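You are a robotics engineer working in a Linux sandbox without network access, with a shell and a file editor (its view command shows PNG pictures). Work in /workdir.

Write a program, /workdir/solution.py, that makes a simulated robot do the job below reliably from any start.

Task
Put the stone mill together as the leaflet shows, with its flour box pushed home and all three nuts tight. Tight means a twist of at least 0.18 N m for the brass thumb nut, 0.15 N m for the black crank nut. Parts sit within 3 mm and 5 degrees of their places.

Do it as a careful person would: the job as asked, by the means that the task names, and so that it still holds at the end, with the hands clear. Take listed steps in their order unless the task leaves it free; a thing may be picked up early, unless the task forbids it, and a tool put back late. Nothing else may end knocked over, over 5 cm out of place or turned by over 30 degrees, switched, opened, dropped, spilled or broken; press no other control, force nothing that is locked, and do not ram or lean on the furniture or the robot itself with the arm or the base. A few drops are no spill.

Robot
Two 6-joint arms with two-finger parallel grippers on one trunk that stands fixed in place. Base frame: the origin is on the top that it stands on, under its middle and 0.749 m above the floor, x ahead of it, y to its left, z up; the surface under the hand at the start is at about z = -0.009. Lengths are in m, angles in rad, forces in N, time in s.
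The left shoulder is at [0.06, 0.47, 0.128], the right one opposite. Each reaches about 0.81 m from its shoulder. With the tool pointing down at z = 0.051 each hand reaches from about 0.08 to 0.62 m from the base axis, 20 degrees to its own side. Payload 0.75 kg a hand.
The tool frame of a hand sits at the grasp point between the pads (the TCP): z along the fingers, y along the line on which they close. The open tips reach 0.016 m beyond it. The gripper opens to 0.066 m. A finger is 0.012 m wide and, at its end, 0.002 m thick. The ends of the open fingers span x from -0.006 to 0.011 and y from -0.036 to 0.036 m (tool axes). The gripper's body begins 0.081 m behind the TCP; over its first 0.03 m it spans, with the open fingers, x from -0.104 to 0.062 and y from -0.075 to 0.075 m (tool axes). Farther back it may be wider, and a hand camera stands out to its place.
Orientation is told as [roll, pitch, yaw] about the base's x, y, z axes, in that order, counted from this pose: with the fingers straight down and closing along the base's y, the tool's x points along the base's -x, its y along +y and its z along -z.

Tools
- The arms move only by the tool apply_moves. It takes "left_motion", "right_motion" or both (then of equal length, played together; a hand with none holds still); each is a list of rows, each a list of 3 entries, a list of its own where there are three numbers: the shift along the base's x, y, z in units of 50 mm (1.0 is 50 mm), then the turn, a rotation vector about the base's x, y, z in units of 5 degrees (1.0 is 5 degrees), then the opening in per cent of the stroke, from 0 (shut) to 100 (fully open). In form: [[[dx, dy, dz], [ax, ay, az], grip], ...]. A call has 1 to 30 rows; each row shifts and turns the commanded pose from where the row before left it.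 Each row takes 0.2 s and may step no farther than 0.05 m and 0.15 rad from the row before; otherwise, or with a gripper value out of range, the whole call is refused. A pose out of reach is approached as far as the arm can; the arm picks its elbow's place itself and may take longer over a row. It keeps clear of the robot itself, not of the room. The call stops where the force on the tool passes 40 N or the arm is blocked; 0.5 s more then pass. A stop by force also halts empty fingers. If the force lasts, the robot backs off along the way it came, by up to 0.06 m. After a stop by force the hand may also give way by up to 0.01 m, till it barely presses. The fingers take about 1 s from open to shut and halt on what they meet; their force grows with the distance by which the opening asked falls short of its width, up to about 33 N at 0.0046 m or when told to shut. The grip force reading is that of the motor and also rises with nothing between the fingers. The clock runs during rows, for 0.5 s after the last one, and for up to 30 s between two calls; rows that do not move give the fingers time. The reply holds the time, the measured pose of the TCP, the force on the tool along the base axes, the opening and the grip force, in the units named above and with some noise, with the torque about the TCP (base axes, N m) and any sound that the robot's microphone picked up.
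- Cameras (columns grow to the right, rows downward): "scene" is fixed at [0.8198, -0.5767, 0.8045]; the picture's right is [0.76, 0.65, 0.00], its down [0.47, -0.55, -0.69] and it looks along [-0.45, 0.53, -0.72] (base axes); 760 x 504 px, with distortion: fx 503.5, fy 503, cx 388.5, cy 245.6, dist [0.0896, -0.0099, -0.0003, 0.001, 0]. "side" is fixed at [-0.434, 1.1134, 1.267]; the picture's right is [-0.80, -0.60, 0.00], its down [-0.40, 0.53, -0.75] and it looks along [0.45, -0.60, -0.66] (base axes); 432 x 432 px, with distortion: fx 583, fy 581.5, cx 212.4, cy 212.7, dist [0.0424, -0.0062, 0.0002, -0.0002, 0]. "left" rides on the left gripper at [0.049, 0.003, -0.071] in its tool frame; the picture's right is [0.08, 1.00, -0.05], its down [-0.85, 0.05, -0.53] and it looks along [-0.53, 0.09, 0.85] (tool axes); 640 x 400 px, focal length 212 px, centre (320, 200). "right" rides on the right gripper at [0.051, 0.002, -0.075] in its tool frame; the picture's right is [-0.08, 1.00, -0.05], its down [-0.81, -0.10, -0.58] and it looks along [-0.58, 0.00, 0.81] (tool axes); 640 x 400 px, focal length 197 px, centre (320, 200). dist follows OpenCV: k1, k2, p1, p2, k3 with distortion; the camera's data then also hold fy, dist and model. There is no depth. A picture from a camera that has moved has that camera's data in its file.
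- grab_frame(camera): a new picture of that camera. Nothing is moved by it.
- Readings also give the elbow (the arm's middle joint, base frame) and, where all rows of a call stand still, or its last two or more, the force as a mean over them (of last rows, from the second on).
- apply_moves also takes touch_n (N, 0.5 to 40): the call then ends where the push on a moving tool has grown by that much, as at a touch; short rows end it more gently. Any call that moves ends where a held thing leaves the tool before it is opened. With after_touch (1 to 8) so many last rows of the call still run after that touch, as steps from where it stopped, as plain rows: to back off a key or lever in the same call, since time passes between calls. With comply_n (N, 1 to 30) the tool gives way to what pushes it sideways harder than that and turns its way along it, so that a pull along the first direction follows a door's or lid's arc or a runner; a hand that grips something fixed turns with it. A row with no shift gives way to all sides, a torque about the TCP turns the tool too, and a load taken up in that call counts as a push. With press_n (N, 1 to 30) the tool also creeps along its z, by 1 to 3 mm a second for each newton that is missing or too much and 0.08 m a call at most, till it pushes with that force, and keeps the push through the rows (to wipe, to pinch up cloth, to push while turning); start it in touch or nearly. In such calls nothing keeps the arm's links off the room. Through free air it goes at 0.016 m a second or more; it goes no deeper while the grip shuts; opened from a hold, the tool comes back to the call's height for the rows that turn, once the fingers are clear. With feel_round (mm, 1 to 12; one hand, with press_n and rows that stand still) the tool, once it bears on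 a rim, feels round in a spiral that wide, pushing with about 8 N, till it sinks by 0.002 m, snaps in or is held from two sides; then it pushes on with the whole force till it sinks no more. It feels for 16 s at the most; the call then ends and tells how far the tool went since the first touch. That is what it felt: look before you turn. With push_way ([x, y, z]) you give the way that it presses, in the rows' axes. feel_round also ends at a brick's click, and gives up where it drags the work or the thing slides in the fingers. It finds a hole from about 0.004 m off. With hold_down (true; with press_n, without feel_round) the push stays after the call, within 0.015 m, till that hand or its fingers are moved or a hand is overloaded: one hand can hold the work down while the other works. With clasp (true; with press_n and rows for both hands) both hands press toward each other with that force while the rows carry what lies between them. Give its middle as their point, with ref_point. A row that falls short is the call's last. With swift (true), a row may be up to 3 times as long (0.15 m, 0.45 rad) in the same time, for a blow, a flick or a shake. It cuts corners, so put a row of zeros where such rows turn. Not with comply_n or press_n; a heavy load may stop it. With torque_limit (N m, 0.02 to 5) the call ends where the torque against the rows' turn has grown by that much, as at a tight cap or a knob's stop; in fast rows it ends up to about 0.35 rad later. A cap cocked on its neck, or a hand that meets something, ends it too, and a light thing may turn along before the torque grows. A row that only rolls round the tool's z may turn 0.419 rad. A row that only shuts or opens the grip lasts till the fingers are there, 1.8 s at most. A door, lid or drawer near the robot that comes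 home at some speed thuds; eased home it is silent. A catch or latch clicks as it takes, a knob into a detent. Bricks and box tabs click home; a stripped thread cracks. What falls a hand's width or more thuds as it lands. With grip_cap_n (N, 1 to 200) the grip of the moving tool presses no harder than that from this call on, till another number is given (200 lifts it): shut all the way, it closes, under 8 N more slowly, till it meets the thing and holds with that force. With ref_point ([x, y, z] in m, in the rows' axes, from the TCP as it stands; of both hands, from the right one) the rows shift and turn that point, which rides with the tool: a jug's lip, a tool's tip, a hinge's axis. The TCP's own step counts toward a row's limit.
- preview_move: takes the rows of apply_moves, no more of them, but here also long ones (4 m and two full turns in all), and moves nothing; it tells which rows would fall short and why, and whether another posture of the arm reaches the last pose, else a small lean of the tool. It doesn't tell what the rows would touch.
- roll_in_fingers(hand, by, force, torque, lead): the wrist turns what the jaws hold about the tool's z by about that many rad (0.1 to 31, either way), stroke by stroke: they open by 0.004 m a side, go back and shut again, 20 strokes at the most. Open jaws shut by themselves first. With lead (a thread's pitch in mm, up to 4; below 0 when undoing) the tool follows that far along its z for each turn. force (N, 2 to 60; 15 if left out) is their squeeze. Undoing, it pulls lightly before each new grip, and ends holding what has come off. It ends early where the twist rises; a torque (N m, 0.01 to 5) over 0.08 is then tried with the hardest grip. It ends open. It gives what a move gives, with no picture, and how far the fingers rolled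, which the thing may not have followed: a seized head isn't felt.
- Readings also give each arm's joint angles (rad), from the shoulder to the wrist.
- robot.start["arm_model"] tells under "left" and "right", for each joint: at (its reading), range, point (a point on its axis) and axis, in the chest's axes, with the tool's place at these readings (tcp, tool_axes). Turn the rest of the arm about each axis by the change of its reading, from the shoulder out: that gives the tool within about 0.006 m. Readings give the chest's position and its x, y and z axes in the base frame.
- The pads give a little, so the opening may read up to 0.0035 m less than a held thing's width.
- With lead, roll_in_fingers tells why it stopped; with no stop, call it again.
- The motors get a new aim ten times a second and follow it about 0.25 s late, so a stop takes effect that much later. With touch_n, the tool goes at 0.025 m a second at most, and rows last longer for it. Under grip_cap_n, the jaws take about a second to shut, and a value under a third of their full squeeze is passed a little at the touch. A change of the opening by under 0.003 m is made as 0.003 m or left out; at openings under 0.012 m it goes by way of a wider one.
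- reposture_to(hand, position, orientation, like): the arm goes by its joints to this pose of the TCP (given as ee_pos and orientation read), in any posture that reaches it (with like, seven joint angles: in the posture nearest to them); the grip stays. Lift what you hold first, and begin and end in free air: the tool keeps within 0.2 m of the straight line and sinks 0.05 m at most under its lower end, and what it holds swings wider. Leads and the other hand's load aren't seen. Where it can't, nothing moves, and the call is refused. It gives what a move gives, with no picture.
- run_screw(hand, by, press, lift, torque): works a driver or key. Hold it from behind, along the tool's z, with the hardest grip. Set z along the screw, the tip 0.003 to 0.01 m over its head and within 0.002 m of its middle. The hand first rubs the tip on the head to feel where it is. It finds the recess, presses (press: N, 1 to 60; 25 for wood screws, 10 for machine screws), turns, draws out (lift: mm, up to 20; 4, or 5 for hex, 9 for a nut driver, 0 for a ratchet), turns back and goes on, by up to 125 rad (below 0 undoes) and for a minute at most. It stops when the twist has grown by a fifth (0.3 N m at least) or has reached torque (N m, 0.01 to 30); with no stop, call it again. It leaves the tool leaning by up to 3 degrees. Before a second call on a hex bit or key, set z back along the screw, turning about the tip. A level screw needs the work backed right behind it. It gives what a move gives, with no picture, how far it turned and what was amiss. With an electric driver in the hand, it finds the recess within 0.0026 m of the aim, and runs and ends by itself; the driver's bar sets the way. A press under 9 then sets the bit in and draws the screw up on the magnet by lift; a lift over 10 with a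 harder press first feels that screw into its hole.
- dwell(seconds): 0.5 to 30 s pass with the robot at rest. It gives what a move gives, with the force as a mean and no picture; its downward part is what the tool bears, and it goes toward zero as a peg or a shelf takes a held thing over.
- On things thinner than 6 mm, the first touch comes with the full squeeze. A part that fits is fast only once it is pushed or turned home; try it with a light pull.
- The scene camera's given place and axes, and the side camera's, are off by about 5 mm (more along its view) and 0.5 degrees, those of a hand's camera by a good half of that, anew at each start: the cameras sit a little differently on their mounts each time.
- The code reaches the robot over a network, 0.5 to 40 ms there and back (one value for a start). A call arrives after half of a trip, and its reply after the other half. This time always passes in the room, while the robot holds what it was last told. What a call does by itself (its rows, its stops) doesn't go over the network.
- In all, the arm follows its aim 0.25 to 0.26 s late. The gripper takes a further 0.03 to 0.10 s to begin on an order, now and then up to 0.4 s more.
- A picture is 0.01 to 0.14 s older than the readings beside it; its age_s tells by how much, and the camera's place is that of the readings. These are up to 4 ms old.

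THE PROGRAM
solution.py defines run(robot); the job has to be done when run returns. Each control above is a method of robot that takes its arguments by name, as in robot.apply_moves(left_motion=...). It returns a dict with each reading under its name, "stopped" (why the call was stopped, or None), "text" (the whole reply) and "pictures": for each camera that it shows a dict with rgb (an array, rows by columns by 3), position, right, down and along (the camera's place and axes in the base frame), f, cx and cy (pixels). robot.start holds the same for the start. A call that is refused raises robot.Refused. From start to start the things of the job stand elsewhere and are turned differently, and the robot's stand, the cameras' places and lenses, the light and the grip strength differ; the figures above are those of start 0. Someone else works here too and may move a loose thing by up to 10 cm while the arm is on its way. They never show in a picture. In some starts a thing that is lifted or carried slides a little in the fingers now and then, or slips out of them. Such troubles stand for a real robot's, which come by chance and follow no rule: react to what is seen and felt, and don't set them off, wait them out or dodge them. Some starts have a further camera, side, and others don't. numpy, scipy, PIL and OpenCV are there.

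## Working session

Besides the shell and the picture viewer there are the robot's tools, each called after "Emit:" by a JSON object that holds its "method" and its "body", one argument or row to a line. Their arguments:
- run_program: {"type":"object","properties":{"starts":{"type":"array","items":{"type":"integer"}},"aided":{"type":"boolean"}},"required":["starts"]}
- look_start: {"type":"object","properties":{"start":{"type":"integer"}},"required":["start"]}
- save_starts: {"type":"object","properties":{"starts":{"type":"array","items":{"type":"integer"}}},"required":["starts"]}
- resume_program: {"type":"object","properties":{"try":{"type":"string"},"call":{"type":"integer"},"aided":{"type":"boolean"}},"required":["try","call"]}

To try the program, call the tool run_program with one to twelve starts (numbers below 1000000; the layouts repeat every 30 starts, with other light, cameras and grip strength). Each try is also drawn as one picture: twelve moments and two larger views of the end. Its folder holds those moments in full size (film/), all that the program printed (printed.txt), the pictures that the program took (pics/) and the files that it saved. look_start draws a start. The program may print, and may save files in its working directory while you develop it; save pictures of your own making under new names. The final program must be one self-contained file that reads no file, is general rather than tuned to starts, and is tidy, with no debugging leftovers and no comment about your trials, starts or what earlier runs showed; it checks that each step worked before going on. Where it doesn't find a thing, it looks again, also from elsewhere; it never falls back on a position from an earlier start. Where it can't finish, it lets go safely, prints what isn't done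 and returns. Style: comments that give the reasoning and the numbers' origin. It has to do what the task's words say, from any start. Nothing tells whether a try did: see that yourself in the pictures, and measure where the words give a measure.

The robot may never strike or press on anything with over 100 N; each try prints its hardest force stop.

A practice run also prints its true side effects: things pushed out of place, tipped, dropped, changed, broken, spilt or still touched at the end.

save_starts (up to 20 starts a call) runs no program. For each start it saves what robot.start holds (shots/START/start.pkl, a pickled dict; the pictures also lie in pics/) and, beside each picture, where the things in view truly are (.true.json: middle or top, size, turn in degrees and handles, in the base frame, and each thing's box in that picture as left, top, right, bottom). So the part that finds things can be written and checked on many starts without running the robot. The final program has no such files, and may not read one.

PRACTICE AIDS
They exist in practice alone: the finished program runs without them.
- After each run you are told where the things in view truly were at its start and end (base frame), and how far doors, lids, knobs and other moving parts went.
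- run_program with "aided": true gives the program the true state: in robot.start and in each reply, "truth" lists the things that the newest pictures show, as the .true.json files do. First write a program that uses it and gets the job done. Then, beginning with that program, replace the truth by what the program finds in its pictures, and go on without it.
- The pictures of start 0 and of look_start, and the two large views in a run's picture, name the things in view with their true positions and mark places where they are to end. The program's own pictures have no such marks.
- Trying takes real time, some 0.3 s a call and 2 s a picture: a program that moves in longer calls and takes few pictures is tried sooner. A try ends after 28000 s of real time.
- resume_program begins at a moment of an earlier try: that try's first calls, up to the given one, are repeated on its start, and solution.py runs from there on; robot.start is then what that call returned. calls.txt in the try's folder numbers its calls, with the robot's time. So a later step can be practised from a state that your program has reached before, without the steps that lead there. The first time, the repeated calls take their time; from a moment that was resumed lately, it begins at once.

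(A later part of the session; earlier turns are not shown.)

```bash
cd /workdir && cat src/m_job.py src/l_nuts.py
```

```text
# ======================================================================================
# The job
# ======================================================================================

class Job(Screwer):
    def __init__(self, robot):
        super().__init__(robot)
        self.todo = list(SEATS)
        self.lost = []      # parts that have to be looked for
        self.carried = None  # the plan by which the latest part was taken

    def get_bearings(self):
        """Find the leaflet's stand and the base, calibrate, then find the loose parts."""
        views, self.unseen = [], TALLEST
        for arm in self.arms:
            for swing in (1.0, 1.8, 0.2):  # folded up like this, the arms pass over everything
                self.travel(arm, PARKED + np.eye(6)[0] * swing * arm.mirror)
                views.append(self.look(arm))
            self.park(arm)
        fixed = self.fixed_views()
        self.loose = self.fit_leaflet(views + fixed, self.leaflet_places(views + fixed), (12, 8, 6))
        for base in self.find_base(fixed)[:2] or self.find_base(views)[:2]:
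            if views := self.calibrate(base):
                break
        else:
            raise Stuck("the mill's base is nowhere to be seen")
        rough = [leaflet.pose for leaflet in self.loose] or self.leaflet_places(views)
        self.loose = self.fit_leaflet(views, rough, (10, 6, 4, 2)) or self.loose
        self.find(["block"] + [seat.name for seat in SEATS if seat.name != "spindle"], views)
        self.loose.append(self.spindle_in_block())

    def spindle_in_block(self):
        pose = self.named("block").pose @ shift(z=4 * self.scale * MM)
        return Body("spindle", SHAPES["spindle"], pose, self.scale)

    def goals(self, name):
        """The poses to which the next part of that name is carried, and the way it comes by."""
        seat = next(seat for seat in self.todo if seat.name == name)
        if name == "box":
            return self.box_pose(BOX_OUT)[None], -0.075 * self.mill[0].pose[:3, 0]
        rise = (self.top_gate(seat) - seat.place[2]) * self.scale * MM + HOVER
        return alike(name, self.in_mill(seat.place, seat.yaw)), rise * UP

    def movable(self):
        """The loose parts that can be set down elsewhere; the spindle doesn't stand by itself."""
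        return [part for part in self.loose if part.name in HOLDS and part.name != "spindle"]

    def shift_aside(self, part, dearest=np.inf):
        """Move a part to a free and handy place, if there is a plan that costs less than that."""
        plan = self.plan_by_table(part, *self.goals(part.name))
        if plan.cost < dearest:
            self.take(part, plan)
            self.set_down(plan.arm, plan.goal)
        return plan.cost < dearest

    def make_room(self, part):
        """No hand gets at the part: shift a close neighbour, or else drag the part itself."""
        for other in sorted(self.movable(), key=lambda other: gap_to([other], part)):
            if other is not part and gap_to([other], part) < 0.06 and self.shift_aside(other):
                return
        plan = self.plan_drag(part)
        if plan.arm is None:
            raise Stuck(f"no hand can get at the {part.name}")
        self.drag(part, plan)

    def in_the_way(self, part):
        """Whether a part lies in the box's lane, or where the growing mill would shut it in."""
        if gap_to([self.lane()], part) < 0 or gap_to(self.mill, part) > 0.08:
            return gap_to([self.lane()], part) < 0
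        earlier = itertools.takewhile(lambda seat: seat.name != part.name, SEATS)
        built = [Body(seat.name, SHAPES[seat.name], self.in_mill(seat.place, seat.yaw), self.scale)
                 for seat in earlier]
        holds, widths, extra = grasps(part)
        now, later = (min(np.min(extra + self.effort(arm, part.pose @ holds, widths + TAKE_SPARE,
                                                     self.lift_way(part), [part], others))
                          for arm in self.arms) for others in ([], built))
        return later > now + 2

    def fetch(self, name):
        """Take up a part in a hold that suits its seat, by way of the table if need be."""
        for _ in range(6):
            plan, part = min(((self.plan(part, *self.goals(name)), part) for part in self.loose
                              if part.name == name), key=lambda found: found[0].cost)
            if plan.cost > 5 and part in self.movable() and self.shift_aside(part, plan.cost - 0.5):
                continue
            if plan.arm is None:
                self.make_room(part)
                continue
            if name in ("runner", "bridge", "crank"):
                self.measure_spindle(self.inspect(self.named("spindle").to_world([0, 0, 110]), plan.arm))
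            self.carried = plan
            return self.take(part, plan)
        raise Stuck(f"no hand can bring the {name} to its seat")

    def put_box_in(self):
        if not self.entered(self.named("box")):
            for part in self.movable():
                if part.name != "box" and self.in_the_way(part):
                    self.shift_aside(part)
            self.fetch("box")
            self.slide_in(self.carried.arm)
        self.push_home(self.named("box"))

    def put_in(self, seat):
        part = next((part for part in self.loose if self.by_seat(part, seat)), None)
        if part is None:
            if not any(arm.held for arm in self.arms):
                self.fetch(seat.name)
            arm = self.carried.arm
            self.put_on(arm, seat, self.carried.goal)
            part = self.let_go(arm)
            self.check_seat(arm, part, seat)
        self.see_home(part, seat)

    def look_for(self, part, seat):
        """Find a lost part: by its seat if it was over that, the spindle in its block, else
        on the table."""
        last = part.middle * [1, 1, 0]
        if (self.entered(part) and self.seen_in_base(part) if part.name == "box"
                else self.by_seat(part, seat) and self.seen_by_seat(part, seat)):
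            return self.loose.append(part)
        if part.name == "spindle":
            part, arm = self.spindle_in_block(), self.nearest(self.named("block").middle)
            self.loose.append(part)  # for the arm to keep clear of
            try:
                views = self.look_at(arm, part.middle, 1)
            finally:
                self.loose.remove(part)
            if self.spot(part, views, 0.015):
                return self.loose.append(part)
        self.find([part.name], near=last)

    def miss(self, part):
        """Note that a part isn't where it was; the spindle may have gone with its block."""
        for body in [self.named("block")] * (part.name == "spindle" and part in self.loose) + [part]:
            self.lost.append(body)
            if body in self.loose:
                self.loose.remove(body)

    def recover(self, seat):
        """Get back to knowing where everything is, and to empty hands but for the spindle."""
        for arm in self.arms:
            if arm.held and arm.held.name != "spindle":
                self.put_away(arm)
        while self.lost:
            self.look_for(self.lost[0], seat)
            self.lost.pop(0)
        while self.doubtful:
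            self.tell_way_up(self.doubtful.pop())

    def put_away(self, arm):
        """Set a held part down at the handiest free place."""
        places = self.free_places(arm.held)
        places = np.array([alike(arm.held.name, place) for place in places]).reshape(-1, 4, 4)
        tools = places @ inverse(arm.held.pose)
        few = np.argsort(self.strain(arm, tools, 0.05 * UP) + 5 * norm(tools[:, :3, 3] - arm.pose[:3, 3]))[:300]
        costs = self.effort(arm, tools[few], arm.opening + DROP_SPARE, 0.05 * UP, [])
        self.set_down(arm, places[few[costs.argmin()]])

    def do_step(self, seat):
        self.shunned = []
        for _ in range(12):
            try:
                if not self.loose or self.unseen and not self.lost:
                    self.get_bearings()
                self.recover(seat)
                if seat.name == "box":
                    return self.put_box_in()
                if len(self.mill) + len(self.todo) == len(SEATS) + 1:
                    self.put_in(seat)
                return self.tighten(seat) if seat.screwed else None
            except Trouble as trouble:
                print(f"At the {seat.name}: {trouble}.")
                if isinstance(trouble, Moved):
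                    self.miss(trouble.part)
        raise Stuck(f"the {seat.name} has failed twelve times")

    def withdraw(self):
        for arm in sorted(self.arms, key=lambda arm: -arm.pose[2, 3]):
            with contextlib.suppress(Trouble):
                if arm.held:
                    self.put_away(arm)
                self.park(arm)

    def work(self):
        try:
            while self.todo:
                self.do_step(self.todo[0])
                self.todo.pop(0)
            print("The mill is put together.")
        except (Stuck, Trouble, self.robot.Refused) as reason:
            print(f"Stopped, since {reason}. Not done: {', '.join(seat.name for seat in self.todo)}.")
        self.withdraw()


def run(robot):
    Job(robot).work()


# ======================================================================================
# Running the nuts down and tightening them
# ======================================================================================

NUT_TURNS = 6.0    # from a thread's tip to the seat: 7.5 mm of M8, or 5 mm of M5
LIGHT_GRIP = 12    # N; the pads then slip on a seated nut at about 0.2 N m
TIGHT = 0.3        # N m; the task's 0.18 and 0.15, and room for the reading's error
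ENOUGH = 0.22      # N m; will do where the pads keep slipping even in the hardest grip
NUT_SPARE = 0.012  # the opening beyond a nut's width, on the way back
CAGE_SPARE = 0.005  # the same for the fingers round the crank's handle
CAGE_PLAY = 1.5 * DEG  # what that leaves the crank to either side
CAGE_GIVE = 5 * DEG    # of the arm that holds the crank, under the last pull on the nut


class Screwer(Drawer):
    def arc(self, arm, nut, hold, opening, other):
        """The cost and the tool poses of the best stroke that turns a nut clockwise."""
        tools = nut.pose @ turn(2, np.arange(0, -720, -7.5) * DEG) @ hold
        under = self.named("bridge")
        costs = self.effort(arm, shift(z=-0.007) @ tools, opening + 0.008, 0.01 * UP, [nut, under], other)
        jerks = np.abs(np.diff(arm.solve(tools), axis=0)).max(1) > 0.4
        best = np.inf, tools[:0]
        for first, count in itertools.product(range(48), range(6, 42)):
            run = slice(first, first + count)
            cost = costs[run].max() + 40 / count
            if cost < best[0] and not jerks[run][:-1].any():
                best = cost, tools[run]
        return best

    def best_stroke(self, nut, arms, other=()):
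        hold, = HOLDS[nut.name]
        poses = (shift(*np.multiply(hold.point, self.scale * MM))
                 @ turn(1, np.pi + np.radians(range(-60, 61, 10))) @ shift(*-PAD))
        opening = hold.width * self.scale * MM + NUT_SPARE
        return min(((*self.arc(arm, nut, pose, opening, other), arm) for arm in arms for pose in poses),
                   key=lambda stroke: stroke[0])

    def plan_cage(self, nut):
        """A hold round the crank's handle for one hand, and a stroke for the other one."""
        crank, level = self.named("crank"), self.in_mill(SEATS[-2].place, SEATS[-2].yaw)
        holds, (width, *_), _ = grasps(crank, BY_HANDLE)
        tools, options = shift(z=-0.003) @ level @ holds, []
        for helper in self.arms:
            costs = self.effort(helper, tools, width + TAKE_SPARE, 0.03 * UP, [crank])
            outward = np.round(np.degrees(np.arcsin(-holds[:, 0, 2])), -1)
            for tilt, flip in itertools.product(range(30, 71, 10), (-1, 1)):
                k = np.argmin(np.where((outward == tilt) & (flip * holds[:, 2, 0] > 0), costs, np.inf))
                if np.isfinite(costs[k]):
                    # The helper counts as 12 mm nearer: the robot keeps its two hands apart.
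                    near = helper.bodies(shift(*-0.012 * level[:3, 0]) @ tools[k], width + CAGE_SPARE)
                    cost, *stroke = self.best_stroke(nut, [self.other(helper)], near)
                    options.append((cost + costs[k] / 3, Plan(0, helper, holds[k], width, level), stroke))
        return min(options, key=lambda option: option[0], default=(np.inf, None, (None, None)))

    def crank_error(self, plan):
        """Bring the open fingers up to the handle; give how far the crank is turned from where
        the leaflet shows it."""
        arm, crank = plan.arm, self.named("crank")
        self.park(self.other(arm))
        self.travel(arm, arm.solve(crank.pose @ plan.grasp @ shift(z=-0.035)), plan.width + 0.03)
        self.spot(crank, [self.sight(arm)], 0.01)
        return heading(inverse(plan.goal) @ crank.pose)

    def cage(self, plan, start, end):
        """Put the fingers loosely round the handle: it can't go round, but it can come level.
        Then lead it from the one error to the other."""
        arm = plan.arm
        tools = (shift(z=-0.003) @ plan.goal @ turn(2, np.linspace(start, end, 6)) @ plan.grasp
                 @ shift(z=0.003))
        arm.settle(tools[0], 0.0015, 0.03)
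        arm.set_opening(plan.width + CAGE_SPARE)
        arm.trace(tools, touching=True)
        self.named("crank").pose = plan.goal

    def open_cage(self, plan):
        plan.arm.set_opening(plan.width + 0.03)
        plan.arm.move(plan.arm.pose @ shift(z=-0.035), 0.04)

    def point_crank(self, plan):
        for _ in range(4):
            error = self.crank_error(plan)
            if abs(error) < 2 * DEG:
                return
            self.cage(plan, error, -np.sign(error) * CAGE_PLAY)
            self.open_cage(plan)

    def twist(self, arm):
        """The torque on a nut. Of all joints the wrist's roll has the least friction (0.04 N m),
        and it feels the share that lies along the tool."""
        along = arm.told_pose[:3, 2]
        return np.dot(arm.reply[arm.side + "_ft_torque"], along) / along[2] - 0.04

    def pull_tight(self, arm, tools):
        """Turn on in steps of 4 degrees till the twist is TIGHT; give the highest one felt."""
        tools, peak = [tool for a, b in zip(tools[:12], tools[1:])
                       for tool in (nudged(a, step_between(a, b) / 2), b)], 0.0
        for count, tool in enumerate(tools):
            arm.trace([tool], touching=True)
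            peak = max(peak, self.twist(arm))
            if peak > TIGHT or count >= 6 and peak < 0.1:
                break
        return peak

    def screw(self, arm, tools, nut, seat):
        """Run a nut down with a light grip, stroke by stroke, and pull it tight with a hard one."""
        opening = HOLDS[nut.name][0].width * self.scale * MM + NUT_SPARE
        way = (nut.pose - self.in_mill(seat.place))[2, 3]
        needed = NUT_TURNS if way > 0.002 else 1.0
        self.travel(arm, arm.solve(shift(z=0.025) @ tools[0]), opening)
        self.sight(arm)
        turns, next_try, peaks, tight = 0.0, needed + 0.2, [], False
        while not tight and turns < needed + 4 and np.sum(np.greater(peaks, 0.1)) < 4:
            stroke = shift(z=-way * min(turns / needed, 1)) @ tools
            arm.settle(stroke[0], 0.0012)
            if turns < next_try:
                arm.set_opening(0, grip_cap_n=LIGHT_GRIP)
                if not arm.trace(stroke[1:], touching=True, torque_limit=0.1 if turns > needed - 2 else 0.5):
                    next_try = turns
            else:
                arm.set_opening(0, grip_cap_n=200)
                peaks.append(self.pull_tight(arm, stroke))
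                tight = peaks[-1] > TIGHT or np.sum(np.greater(peaks, ENOUGH)) > 1
                next_try = turns + 0.5 * (peaks[-1] < 0.1)
            arm.set_opening(opening, grip_cap_n=200)
            reached = np.argmin(norm(arm.solve(stroke) - arm.joints))
            turns += max(reached, 1) / 48
            if not tight:
                arm.trace(stroke[reached::-1])
                arm.restate_aim()
        arm.move(shift(z=0.03) @ arm.pose, 0.05)
        nut.pose = shift(z=-way) @ nut.pose
        return tight

    def tighten(self, seat):
        nut = self.mill[-1]
        nut.pose = self.over_seat(seat, self.in_mill(seat.place), self.mill[0].to_shape(nut.pose[:3, 3])[2])
        if seat.name == "crank nut":  # the spindle turns freely, so the crank has to be held
            cost, cage, (tools, arm) = self.plan_cage(nut)
        else:
            (cost, tools, arm), cage = self.best_stroke(nut, self.arms), None
        if not np.isfinite(cost):
            raise Stuck(f"the {seat.name} can't be reached for turning")
        if cage:
            self.cage(cage, self.crank_error(cage), CAGE_PLAY + CAGE_GIVE)
        else:
            self.park(self.other(arm))
        try:
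            tight = self.screw(arm, tools, nut, seat)
        finally:
            if cage:
                self.open_cage(cage)
        views = self.inspect(nut.middle, arm)
        if self.measure_among(nut, shift(z=np.array([0, 0.003, 0.006])) @ nut.pose, views) < 0.3 and not tight:
            raise Moved(self.mill.pop(), "has come off")
        if not tight or self.mill[0].to_shape(nut.pose[:3, 3])[2] > seat.place[2] + 2.5:
            raise Trouble(f"the {seat.name} isn't tight")
        if cage:
            self.point_crank(cage)
```

```bash
cd /workdir && cat src/d_arm.py src/e_bench.py
```

```text
# ======================================================================================
# One arm: kinematics, the gripper's shape, and moving in spite of soft joints
# ======================================================================================

# Links and ranges as robot.start["arm_model"] gives them. Joints are counted here without the
# dummy third one, and on both arms in the sense of the right one.
UPPER_ARM, FOREARM, HAND = np.array([0.05955, 0.0, 0.3]), 0.3, 0.1997
# The elbow is stretched at 0.2, and the robot doesn't take its wrist through straight (0).
JOINT_LOW = np.array([-3.054, -1.815, 0.2, -3.054, 0.0, -3.054])
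JOINT_HIGH = np.array([3.054, 1.222, 3.107, 3.054, 2.199, 3.054])
# Room for the readings' offsets (up to 0.09 rad) and for the command's lead over the joint.
# Near those two straight postures a millimetre at the tool takes much of a joint's way.
JOINT_LOW += [0.1, 0.1, 0.38, 0.2, 0.3, 0.2]
JOINT_HIGH -= [0.1, 0.08, 0.2, 0.2, 0.12, 0.2]
LEARNING = np.array([0.2, 0.7, 0.3, 0.12, 0.15, 0.12])  # less where the lead is mostly chance
STIFFNESS = np.array([165, 165, 165, 70, 70, 14])  # N m a radian, from a blocked tool's readings
STROKE = 0.066
PAD = np.array([2.7, 0.0, 11.0]) * MM  # the middle of the fingers' last 10 mm, in the tool frame

# The gripper in mm (tool frame), measured in pictures that one hand took of the other. Each
# entry: z0, z1, (x0, x1, y0, y1) at z0 and at z1. A finger's y counts from its pad.
FINGER = [(-35, 16, (-19.9, 17.8, 0, 24.4), (-2.2, 7.6, 0, 1.5)),
          (-45, -35, (-30, 32, 0, 29), (-19.9, 17.8, 0, 24.4)),
          (-62, -45, (-30, 32, 0, 29), None), (-81, -62, (-22, 22, 0, 29), None)]
PALM = [(-105, -81, (-22, 22, -75, 75), None), (-230, -105, (-40, 28, -32, 32), None),
        (-115, -84, (-66, -22, -21, 21), (-52, -22, -21, 21)),
        (-145, -100, (-112, -60, -22, 22), None), (-97, -70, (37, 63, -13, 13), None)]
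CAMERA = Shape([Prism(oblong(*PALM[-1][2]), *PALM[-1][:2])], spacing=400)
LINK = Shape([rod(45, -30, 330, sides=8)], spacing=400)


class Trouble(Exception):
    """A step didn't go as planned."""


class Stuck(Exception):
    """The job can't go on."""


class Moved(Trouble):
    """A part isn't where it was last known to be."""

    def __init__(self, part, how="isn't where it was"):
        super().__init__(f"the {part.name} {how}")
        self.part = part


def gripper_blocks(opening):
    def placed(span, sign):
        return (*span[:2], *sorted(sign * (opening / 2 + y) for y in span[2:]))

    return ([(z0, z1, placed(low, sign), placed(high or low, sign))
             for z0, z1, low, high in FINGER for sign in (-1, 1)]
            + [(z0, z1, low, high or low) for z0, z1, low, high in PALM])


@functools.cache
def gripper_shape(opening):
    """The gripper as something that hides things, with 1 mm to spare; opening in mm."""
    spare = np.array([-1, 1, -1, 1])
    return Shape([Prism(oblong(*(low + spare)), z0, z1 + 1, top=oblong(*(high + spare)))
                  for z0, z1, low, high in gripper_blocks(opening)[:-1]], spacing=200)


@functools.cache
def gripper_balls(opening):
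    """Balls (x, y, z, radius in m) that fill the gripper; opening in mm."""
    def spread(low, high, radius):
        inset = min(0.8 * radius, (high - low) / 2)
        count = 1 + int(np.ceil((high - low - 2.1 * radius) / (1.5 * radius)))
        return np.linspace(low + inset, high - inset, count) if count > 1 else [(low + high) / 2]

    balls = []
    for z0, z1, low, high in gripper_blocks(opening):
        z = z1
        while z > z0 + 3:
            x0, x1, y0, y1 = np.add(low, np.subtract(high, low) * (z - z0) / (z1 - z0))
            radius = np.clip(min(y1 - y0, z1 - z0) / 1.8, 1.2, 10 if z1 > -95 else 20)
            balls += itertools.product(spread(x0, x1, radius), spread(y0, y1, radius),
                                       [max(z - 0.8 * radius, z0 + 0.8 * radius)], [radius])
            z -= max(1.5 * radius, 3)
    return np.array(balls) * MM


def fingertip_shape(opening):
    """The fingers' outline near the tips, where their inner faces fall back by 4.7 mm in 51."""
    shape = Shape([Prism(oblong(-19.9, 17.75, *sorted(sign * (opening / 2 + np.r_[4.74, 24.4]))),
                         -35, 16,
                         top=oblong(-2.23, 7.61, *sorted(sign * (opening / 2 + np.r_[0, 1.53]))))
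                   for sign in (-1, 1)], spacing=0.5)
    shape.crease[:] = False
    shape.face_a[shape.points[:, 2] < -20] = 0  # farther back the fingers are curved
    return shape


def chain(joints):
    """The frames of shoulder, elbow and tool, from the shoulder's place."""
    q = np.moveaxis(joints, -1, 0)
    shoulder = turn(2, q[0]) @ turn(1, q[1])
    elbow = shoulder @ shift(*UPPER_ARM) @ turn(1, q[2])
    wrist = elbow @ shift(z=FOREARM) @ turn(2, q[3]) @ turn(1, q[4]) @ turn(2, q[5])
    return np.array([shoulder, elbow, wrist @ shift(z=HAND)])


def unchain(poses):
    """Joint angles for tool poses from the shoulder; out of reach, the elbow is stretched."""
    wrist = apply(poses, [0, 0, -HAND])
    upper, kink = norm(UPPER_ARM), np.arctan2(UPPER_ARM[0], UPPER_ARM[2])
    bend = np.arccos(np.clip((norm(wrist) ** 2 - upper ** 2 - FOREARM ** 2)
                             / (2 * upper * FOREARM), -1, 1))
    swing = np.arctan2(wrist[..., 1], wrist[..., 0])
    reach = (np.arctan2(norm(wrist[..., :2]), wrist[..., 2])
             - np.arctan2(FOREARM * np.sin(bend), upper + FOREARM * np.cos(bend)))
    rest = inverse(turn(2, swing) @ turn(1, reach + bend)) @ poses
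    return np.stack([swing, reach - kink, bend + kink, np.arctan2(rest[..., 1, 2], rest[..., 0, 2]),
                     lean(rest), np.arctan2(rest[..., 2, 1], -rest[..., 2, 0])], -1)


def slack(joints):
    """How far the joint that is nearest to its limit may still go."""
    return np.minimum(joints - JOINT_LOW, JOINT_HIGH - joints).min(-1)


def loads(joints):
    """The weight's moment on shoulder and elbow, as a share of that of the level arm."""
    elbow = np.sin(joints[..., 1] + joints[..., 2])
    return 0.6 * np.sin(joints[..., 1] + 0.2) + 0.4 * elbow, elbow


class Arm:
    """Poses and joint angles here are the true ones, as far as calibration knows them; what
    the robot reads is called told."""

    def __init__(self, robot, side):
        self.robot, self.side = robot, side
        self.mirror = 1 if side == "right" else -1
        self.shoulder = np.add(robot.start["chest position"],
                               robot.start["arm_model"][side]["point"][1])
        # The six joints' offsets, shoulder and elbow flex, the shoulder's shift and its tilt.
        self.errors = np.zeros(13)
        self.local = np.eye(4)     # what the latest look at the mill showed to be left over
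        self.grip = 100.0
        self.held = None           # a Body whose pose is given in the tool frame
        self.read(robot.start)
        self.mount = inverse(self.told_pose) @ View(robot.start["pictures"][side]).pose
        self.aim = self.told_pose  # the commanded pose, from which rows count
        self.stop = None           # why the last move was cut short
        self.learnt = np.zeros((2, 6))  # see leads()

    def read(self, reply):
        side, mirror = self.side, self.mirror
        axes = Rotation.from_euler("xyz", reply[side + "_orientation"]).as_matrix() * [-1, 1, -1]
        self.told_pose = make_pose(axes, reply[side + "_ee_pos"])
        self.told = np.delete(reply[side + "_joint angles"], 2) * [mirror, 1, 1, mirror, 1, mirror]
        self.opening = reply[side + "_grip_width"]
        self.reply = reply

    def root(self, errors):
        return nudged(shift(*self.shoulder), np.r_[errors[8:], 0])

    def frames(self, joints):
        return self.local @ self.root(self.errors) @ chain(joints)

    def forward(self, joints):
        return self.frames(joints)[2]

    def solve(self, poses):
        return unchain(inverse(self.local @ self.root(self.errors)) @ poses)

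    def solve_told(self, pose):
        return unchain(shift(*-self.shoulder) @ pose)

    def corrected(self, told, told_pose, errors):
        """The true pose for readings; the pose is told more finely than the angles."""
        joints = told + errors[:6]
        joints[1:3] += errors[6:8] * loads(told)
        return (self.root(errors) @ chain(joints)[2]
                @ inverse(shift(*self.shoulder) @ chain(told)[2]) @ told_pose)

    @property
    def pose(self):
        return self.local @ self.corrected(self.told, self.told_pose, self.errors)

    @property
    def joints(self):
        return self.solve(self.pose)

    def balls(self, joints, opening=None):
        """Centres (a set for each row of joints) and radii of balls that fill the arm."""
        gripper = gripper_balls(round((self.opening if opening is None else opening) / MM))
        shoulder, elbow, tool = self.frames(joints)
        shares = np.linspace(0.2, 1, 9)[:, None]
        centres = [apply(tool, gripper[:, :3]), apply(shoulder, shares * UPPER_ARM),
                   apply(elbow, (shares - 0.1) * FOREARM * UP)]
        return np.concatenate(centres, -2), np.r_[gripper[:, 3], [0.045] * 18]

    def bodies(self, pose=None, opening=None):
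        """The gripper, its camera and the two long links, as things in the way."""
        pose = self.pose if pose is None else pose
        shoulder, elbow, _ = self.frames(self.solve(pose))
        return [Body("gripper", gripper_shape(round((opening or self.opening) / MM)), pose),
                Body("camera", CAMERA, pose), Body("forearm", LINK, elbow),
                Body("upper arm", LINK, shoulder @ turn(1, 0.2))]

    def find_mount(self, picture):
        """Correct the camera's place on the hand from where it sees the open fingertips."""
        view = View(picture, self.mount)
        tips = Body("fingertips", fingertip_shape(self.opening / MM), np.eye(4))
        scores = cv2.blur(view.shift_scores(*view.edges(tips), 25), (5, 5))
        middle = np.array([0, 0, 0.005])
        ray = view.rays(view.project(middle) + cv2.minMaxLoc(scores)[3] - 25)
        guess = shift(*(view.eye + ray * norm(middle - view.eye) - middle))
        fit = fit_pose([view], [tips.at(guess)], [0.003] * 3 + [0.005] * 3,
                       spreads=(8, 6, 4, 3, 2, 1), prior=np.eye(4))
        return fit.support, inverse(fit.pose) @ self.mount

    def leads(self, joints):
        """How far the command is ahead of each joint as it slides backward, and forward: a
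        rough rule from moving the joints to and fro, plus what this arm's moves have shown."""
        shoulder, elbow = loads(joints)
        sag = np.array([0, -0.026 * shoulder, -0.006 * elbow, 0, 0, 0])
        friction = np.array([0.003, 0.004 + 0.02 * abs(shoulder), 0.01, 0.003, 0.005, 0.003])
        return np.sort([sag - friction, sag + friction] + self.learnt, axis=0)

    @property
    def lead(self):
        return self.solve_told(self.aim) - self.solve_told(self.told_pose)

    def follow(self, path, opening=None, touching=False, rest=0, torques=0.0, **options):
        """Go through rows of joint angles; False if the call was cut short. A joint stays put
        till its command is ahead by what friction takes, so that lead is added as it sets off.
        The motors count in steps of 0.0015 rad; less than that isn't worth setting off for."""
        if opening is not None:
            self.grip = float(np.clip(100 * opening / STROKE, 0, 100))
        if self.stop and len(path):
            self.restate_aim()
        before = self.joints
        offsets = self.solve_told(self.told_pose) - before
        lead, sliding, aims = np.clip(self.lead, *self.leads(before)), np.zeros(6), []
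        for joints in path:
            share = np.clip(np.abs(joints - before) / 0.002, 0, 1)
            lead += share * (np.choose(joints > before, self.leads(joints)) - lead)
            sliding += share * (np.sign(joints - before) - sliding)
            aims.append(shift(*self.shoulder) @ chain(joints + offsets + lead + torques / STIFFNESS)[2])
            before = joints
        arrived = self.command(aims, rest, **options)
        if arrived and not touching:
            misses = self.lead - self.leads(self.joints)
            self.learnt += LEARNING * np.clip([-sliding, sliding], 0, 1) * misses.clip(-0.02, 0.02)
            self.learnt = self.learnt.clip(-LEARNING / 20, LEARNING / 20)
        return arrived

    def command(self, aims, rest=0, **options):
        """Pass the commanded pose through aims, then stand still for some rows."""
        steps = []
        for aim in aims:
            step = step_between(self.aim, aim)
            count = 1 + int(max(norm(step[:3]) / 0.049, norm(step[3:]) / 0.148))
            steps += [step / count] * count
            self.aim = aim
        rows = [[list(step[:3] / 0.05), list(step[3:] / (5 * DEG)), self.grip]
                for step in steps + [np.zeros(6)] * rest]
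        for first in range(0, len(rows), 30):
            self.read(self.robot.apply_moves(**{self.side + "_motion": rows[first:first + 30]},
                                             **options))
            stop = self.reply["stopped"] or ("out of reach" in self.reply["text"]) * "out of reach"
            self.stop = stop or self.stop
            if self.held and stop:  # empty fingers take a second to shut
                self.read(self.robot.dwell(seconds=1))
            if self.held and self.opening < 0.0012:  # the thinnest wall reads 0.0025 m
                part, self.held = self.held.at(self.pose @ self.held.pose), None
                raise Moved(part, "slipped out of the fingers")
            if stop:
                return False
        return True

    def restate_aim(self):
        """Rows add up with some drift, and a stop takes the command back to about where the
        tool rests. A posture is absolute."""
        if self.stop:
            resting = self.solve_told(self.told_pose) + self.leads(self.joints).mean(0)
            self.aim, self.stop = shift(*self.shoulder) @ chain(resting)[2], None
        angles = Rotation.from_matrix(self.aim[:3, :3] * [-1, 1, -1]).as_euler("xyz")
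        with contextlib.suppress(self.robot.Refused):
            self.read(self.robot.reposture_to(
                hand=self.side, position=list(self.aim[:3, 3]), orientation=list(angles),
                like=self.reply[self.side + "_joint angles"]))

    def line(self, goal, speed=0.08, start=None):
        """Poses along the straight way to a pose, one for each row of 0.2 s."""
        start = self.pose if start is None else start
        step = step_between(start, goal)
        count = 1 + int(max(norm(step[:3]), 0.12 * norm(step[3:])) / (0.2 * speed))
        return [nudged(start, step * (k + 1) / count) for k in range(count)]

    def trace(self, poses, **options):
        path = self.solve(np.array(poses))
        if slack(path).min() < min(slack(self.joints), 0) - 0.15:
            raise Trouble(f"the {self.side} arm doesn't reach there")
        return self.follow(path, **options)

    def move(self, goal, speed=0.08, **options):
        return self.trace(self.line(goal, speed), **options)

    def rates(self, point):
        """How a point (tool frame) shifts and turns with each joint: 6 x 6."""
        here, *moved = self.forward(self.joints + 1e-4 * np.eye(7, 6, -1)) @ shift(*point)
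        return np.transpose([step_between(here, pose) / 1e-4 for pose in moved])

    def push(self, goal, point, force):
        """Move against a force that is expected at a point. The arm is softer across its reach
        than along it, so merely aiming farther would push askew and tip the wrist."""
        return self.move(goal, 0.005, touching=True, torques=force @ self.rates(point)[:3])

    def wriggle(self, goal, point, radius, twist, rows=24):
        """Move to a pose while a point (tool frame) circles and twists about the vertical.
        Shoulder and elbow take no part in that: friction would make them jump as they turn back."""
        start = self.pose
        shares = np.arange(1, rows + 1) / rows
        path = self.solve(np.array([nudged(start, s * step_between(start, goal)) for s in shares]))
        rates = self.rates(point) * [1, 0, 0, 1, 1, 1]
        weights = np.diag([1, 1, 0.1, 0.02, 0.02, 0.1])
        phase = np.arange(rows) * 2 * np.pi / 6
        swell = np.sin(np.pi * shares).clip(0) ** 0.3
        steps = np.outer(radius * np.cos(phase), np.eye(6)[0]) + np.outer(radius * np.sin(phase), np.eye(6)[1])
        steps[:, 5] = twist * np.sin(0.62 * phase)
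        path += swell[:, None] * steps @ (np.linalg.pinv(weights @ rates) @ weights).T
        return self.follow(path, touching=True)

    def set_opening(self, opening, **options):
        self.follow([], opening, touching=True, rest=2, **options)

    def settle(self, goal, tolerance=0.0007, speed=0.05, **options):
        """Move, and correct what friction has left over; the height matters less."""
        for _ in range(5):
            self.move(goal, speed, **options)
            if norm(step_between(self.pose, goal) * [1, 1, 0.4, 0.04, 0.04, 0.04]) < tolerance:
                break


# ======================================================================================
# What stands on the table, and ways for the arms between it
# ======================================================================================

TRAVEL_ROOM = 0.03  # on the way the tool sags by up to 0.02 m and cuts corners
TALLEST = 0.155    # of the loose things: the spindle in its block
PARKED = np.array([0, -0.55, 1.7, 0, 1.7, 0])


@functools.cache
def sparse_points(shape):
    """Points on the shape's edges, about 6 mm apart."""
    return shape.points[np.unique(np.round(shape.points / 6), axis=0, return_index=True)[1]]


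def gap_to(bodies, part):
    points = part.to_world(sparse_points(part.shape))
    return min(body.distance(points).min() for body in bodies)


class Bench:
    def __init__(self, robot):
        self.robot = robot
        self.arms = [Arm(robot, "left"), Arm(robot, "right")]
        self.table = 0.0   # the table's height and the parts' scale, till they are measured
        self.scale = 1.0
        self.mill = []     # the base, then the parts fitted so far
        self.loose = []    # what else is on the table
        self.doubtful = []  # loose parts that may lie another way up than they seemed to
        self.shunned = []  # arms with joint angles that have given trouble in this step
        self.unseen = 0.0  # how tall the things may be that haven't been found yet
        self.fixtures = [Body("mast", MAST, np.eye(4))]
        self.fixtures += [Body(arm.side, ARM_FOOT, shift(*arm.shoulder[:2])) for arm in self.arms]
        self.chance = np.random.default_rng(0)

    def other(self, arm):
        return self.arms[arm is self.arms[0]]

    def nearest(self, point):
        return min(self.arms, key=lambda arm: norm(arm.shoulder - point))

    def things(self):
        return self.fixtures + self.mill + self.loose

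    def others(self, part):
        return [body for body in self.things() if body is not part]

    def named(self, name):
        return next(body for body in self.mill + self.loose if body.name == name)

    def room(self, arm, joints, opening=None, held=None, ignore=(), floor=0.0, other=None):
        """For each row of joint angles, the gap (up to 0.05 m) between everything else and the
        arm with the held part. The table counts as lower by floor; other stands for the other
        arm's bodies where it will be elsewhere by then."""
        joints = np.atleast_2d(joints)
        centres, radii = arm.balls(joints, opening)
        gripper = len(radii) - 18
        # The robot keeps its gripper some centimetres off its own upper arm.
        own = norm(centres[:, :gripper:3, None] - centres[:, None, gripper:gripper + 9:2])
        own = (own - radii[:gripper:3, None]).min((1, 2)) - 0.075
        if held is not None:
            points = apply(arm.forward(joints), held.to_world(sparse_points(held.shape)))
            centres = np.concatenate([centres, points], 1)
            radii = np.r_[radii, np.zeros(points.shape[1])]
        gaps = np.minimum(centres[..., 2] - radii - self.table - self.unseen + floor, 0.05)
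        gaps[:, gripper:gripper + 9] = 0.05  # the upper arm never points down
        for body in [*self.things(), *(self.other(arm).bodies() if other is None else other)]:
            if body not in ignore:
                near = norm(centres - body.middle) - radii < body.radius + gaps.min(1)[:, None]
                if body.name == arm.side:
                    near[:, gripper:gripper + 9] = False
                if near.any():
                    reach = np.broadcast_to(radii, near.shape)[near]
                    gaps[near] = np.minimum(gaps[near], body.distance(centres[near]) - reach)
        return np.minimum(gaps.min(1), own)

    def way_out(self, arm, joints):
        """Joint angles, 0.01 m apart, on the roomiest straight way out into free air."""
        pose, ways = arm.forward(joints), []
        inward = unit((arm.shoulder - pose[:3, 3]) * [1, 1, 0])
        for way in unit(np.array([UP, -pose[:3, 2], UP + inward, 0.2 * UP + inward])):
            path = arm.solve(shift(*np.outer(way, np.arange(0, 0.2, 0.01))) @ pose)
            room = np.where(slack(path) > -0.1, self.room(arm, path, held=arm.held), 0)
            last = np.argmax(room.clip(None, TRAVEL_ROOM))
            if room[0] >= TRAVEL_ROOM:
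                return path[:1]
            crowding = np.exp(-room[:last + 1] / 0.004).sum() + 100 * (TRAVEL_ROOM - room[last]).clip(0)
            ways.append((crowding, path[:last + 1]))
        return min(ways, key=lambda way: way[0])[1]

    def stations_near(self, arm, end, count):
        """Joint angles to pass: over an end, toward the shoulder, folded up, and some at random."""
        pose = arm.forward(end)
        inward = unit((arm.shoulder - pose[:3, 3]) * [1, 1, 0])
        rise, back = combinations([0.03, 0.07, 0.13, 0.2, 0.28, 0.36], [0, 0.08, 0.2])
        steps = [*(rise[:, None] * UP + back[:, None] * inward), -0.06 * pose[:3, 2],
                 *self.chance.normal([0, 0, 0.1], 0.08, (count, 3))]
        folded = np.r_[end[0], PARKED[1:5], end[5]]
        folding = np.linspace(end, folded, count) + self.chance.normal(0, 0.15, (count, 6))
        stations = np.vstack([arm.solve(shift(*np.transpose(steps)) @ pose), folded, folding,
                              end - np.outer([0.1, 0.25, 0.5], np.eye(6)[1])])
        return stations[(slack(stations) > 0) & (self.room(arm, stations, held=arm.held) > 0.012)]

    def route(self, arm, ends, wanted, count):
        """Joint angles to pass on the shortest way with the wanted room; None if none is found."""
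        def length(a, b):
            return np.abs((a - b) * [0.5, 0.5, 0.4, 0.25, 0.25, 0.12]).sum(-1)

        @functools.cache
        def clear(i, j):
            way = np.linspace(stations[i], stations[j], 2 + int(length(*stations[[i, j]]) / 0.025))
            # Where an end is cramped, the way has to gain room as it leaves that end.
            needed = np.min(end_room - 0.002 + 100 * wanted ** 2 * length(way[:, None], ends), 1)
            return np.all(self.room(arm, way, held=arm.held) > np.minimum(needed, wanted))

        end_room = self.room(arm, ends, held=arm.held)
        stations = np.vstack([ends, *(self.stations_near(arm, end, count) for end in ends)])
        legs = length(stations[:, None], stations) + 0.15  # each stop takes time
        for _ in range(25 * count):
            before, way = dijkstra(legs, indices=1, return_predecessors=True)[1], [0]
            while before[way[-1]] >= 0:
                way.append(before[way[-1]])
            blocked = [(i, j) for i, j in zip(way, way[1:]) if not clear(i, j)]
            if not blocked:
                return stations[way] if len(way) > 1 else None
            for i, j in blocked:
                legs[i, j] = legs[j, i] = np.inf

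    def travel(self, arm, goal, opening=None):
        """Go to joint angles, gathering speed gently after each station and losing it before.
        The fingers go to a new opening only in free air."""
        leaving = self.way_out(arm, arm.joints)
        if opening is not None and abs(min(opening, STROKE) - arm.opening) > 0.002:
            arm.follow(leaving[1:])
            arm.set_opening(opening)
            leaving = self.way_out(arm, arm.joints)
        arriving = self.way_out(arm, goal)[::-1]
        for wanted, count, speed in ((TRAVEL_ROOM, 10, 1.0), (0.016, 30, 0.4)):
            stations = self.route(arm, np.array([leaving[-1], arriving[0]]), wanted, count)
            if stations is not None:
                break
        else:
            self.shunned.append((arm, goal))
            raise Trouble(f"there is no clear way for the {arm.side} arm")
        path = [*leaving[1:]]
        for start, end in zip(stations, stations[1:]):
            poses = arm.forward(np.linspace(start, end, 9))
            steps = np.array([step_between(a, b) for a, b in zip(poses, poses[1:])])
            count = 8 / speed * max(norm(steps[:, :3]).max() / 0.04, norm(steps[:, 3:]).max() / 0.13,
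                            np.abs(end - start).max() / 1.6)
            if count > 0.02:
                pace = np.r_[0.25, 0.6, np.ones(max(int(count - 0.7), 0)), 0.6, 0.25]
                path += [start + (end - start) * share for share in np.cumsum(pace) / pace.sum()]
        arrived = arm.follow(path)
        arm.restate_aim()
        if not arrived or len(arriving) > 1 and not arm.follow(arriving):
            self.shunned.append((arm, goal))
            raise Trouble(f"the {arm.side} arm was stopped on its way")

    def park(self, arm):
        """Fold the arm up over its own side of the table."""
        if np.abs(arm.joints - PARKED).max() > 0.25:
            self.travel(arm, PARKED, None if arm.held else STROKE)

    def lookouts(self, arm, point, distances, dips, rolls=(0,), slant=20):
        """Joint angles from which the hand's camera sees a point, with the distance, the
        sight's dip and bearing, and the roll about it. The sight passes the fingertips at a
        slant of 27 degrees to the fingers; at a smaller one they don't hide the point."""
        distance, dip, bearing, roll = combinations(distances, np.radians(dips),
                                                    np.arange(24) * 15 * DEG, np.radians(rolls))
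        poses = (shift(*point) @ turn(2, bearing) @ turn(1, np.pi / 2 + dip) @ turn(2, roll)
                 @ shift(z=-distance) @ turn(1, slant * DEG) @ shift(*-arm.mount[:3, 3]))
        joints = arm.solve(poses)
        usable = slack(joints) > 0.08
        return [values[usable] for values in (joints, distance, dip, bearing, roll)]

    def go_to_best(self, arm, joints, costs, room=0.025):
        """Take the open hand to the cheapest joint angles with room and a way; give their index."""
        order, tries = np.argsort(costs), 0
        for first in range(0, len(order), 40):
            batch = order[first:first + 40]
            for index in batch[self.room(arm, joints[batch], STROKE) > room]:
                try:
                    self.travel(arm, joints[index], STROKE)
                    return index
                except Trouble:
                    tries += 1
                    if tries == 4:
                        raise
        raise Trouble(f"the {arm.side} arm has no room there")

    def look(self, arm):
        """A picture from the hand's camera, placed by the calibrated arm."""
        picture = self.robot.grab_frame(camera=arm.side)["pictures"][arm.side]
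        return View(picture, arm.pose @ arm.mount, arm.bodies()[:1] + self.other(arm).bodies())
```

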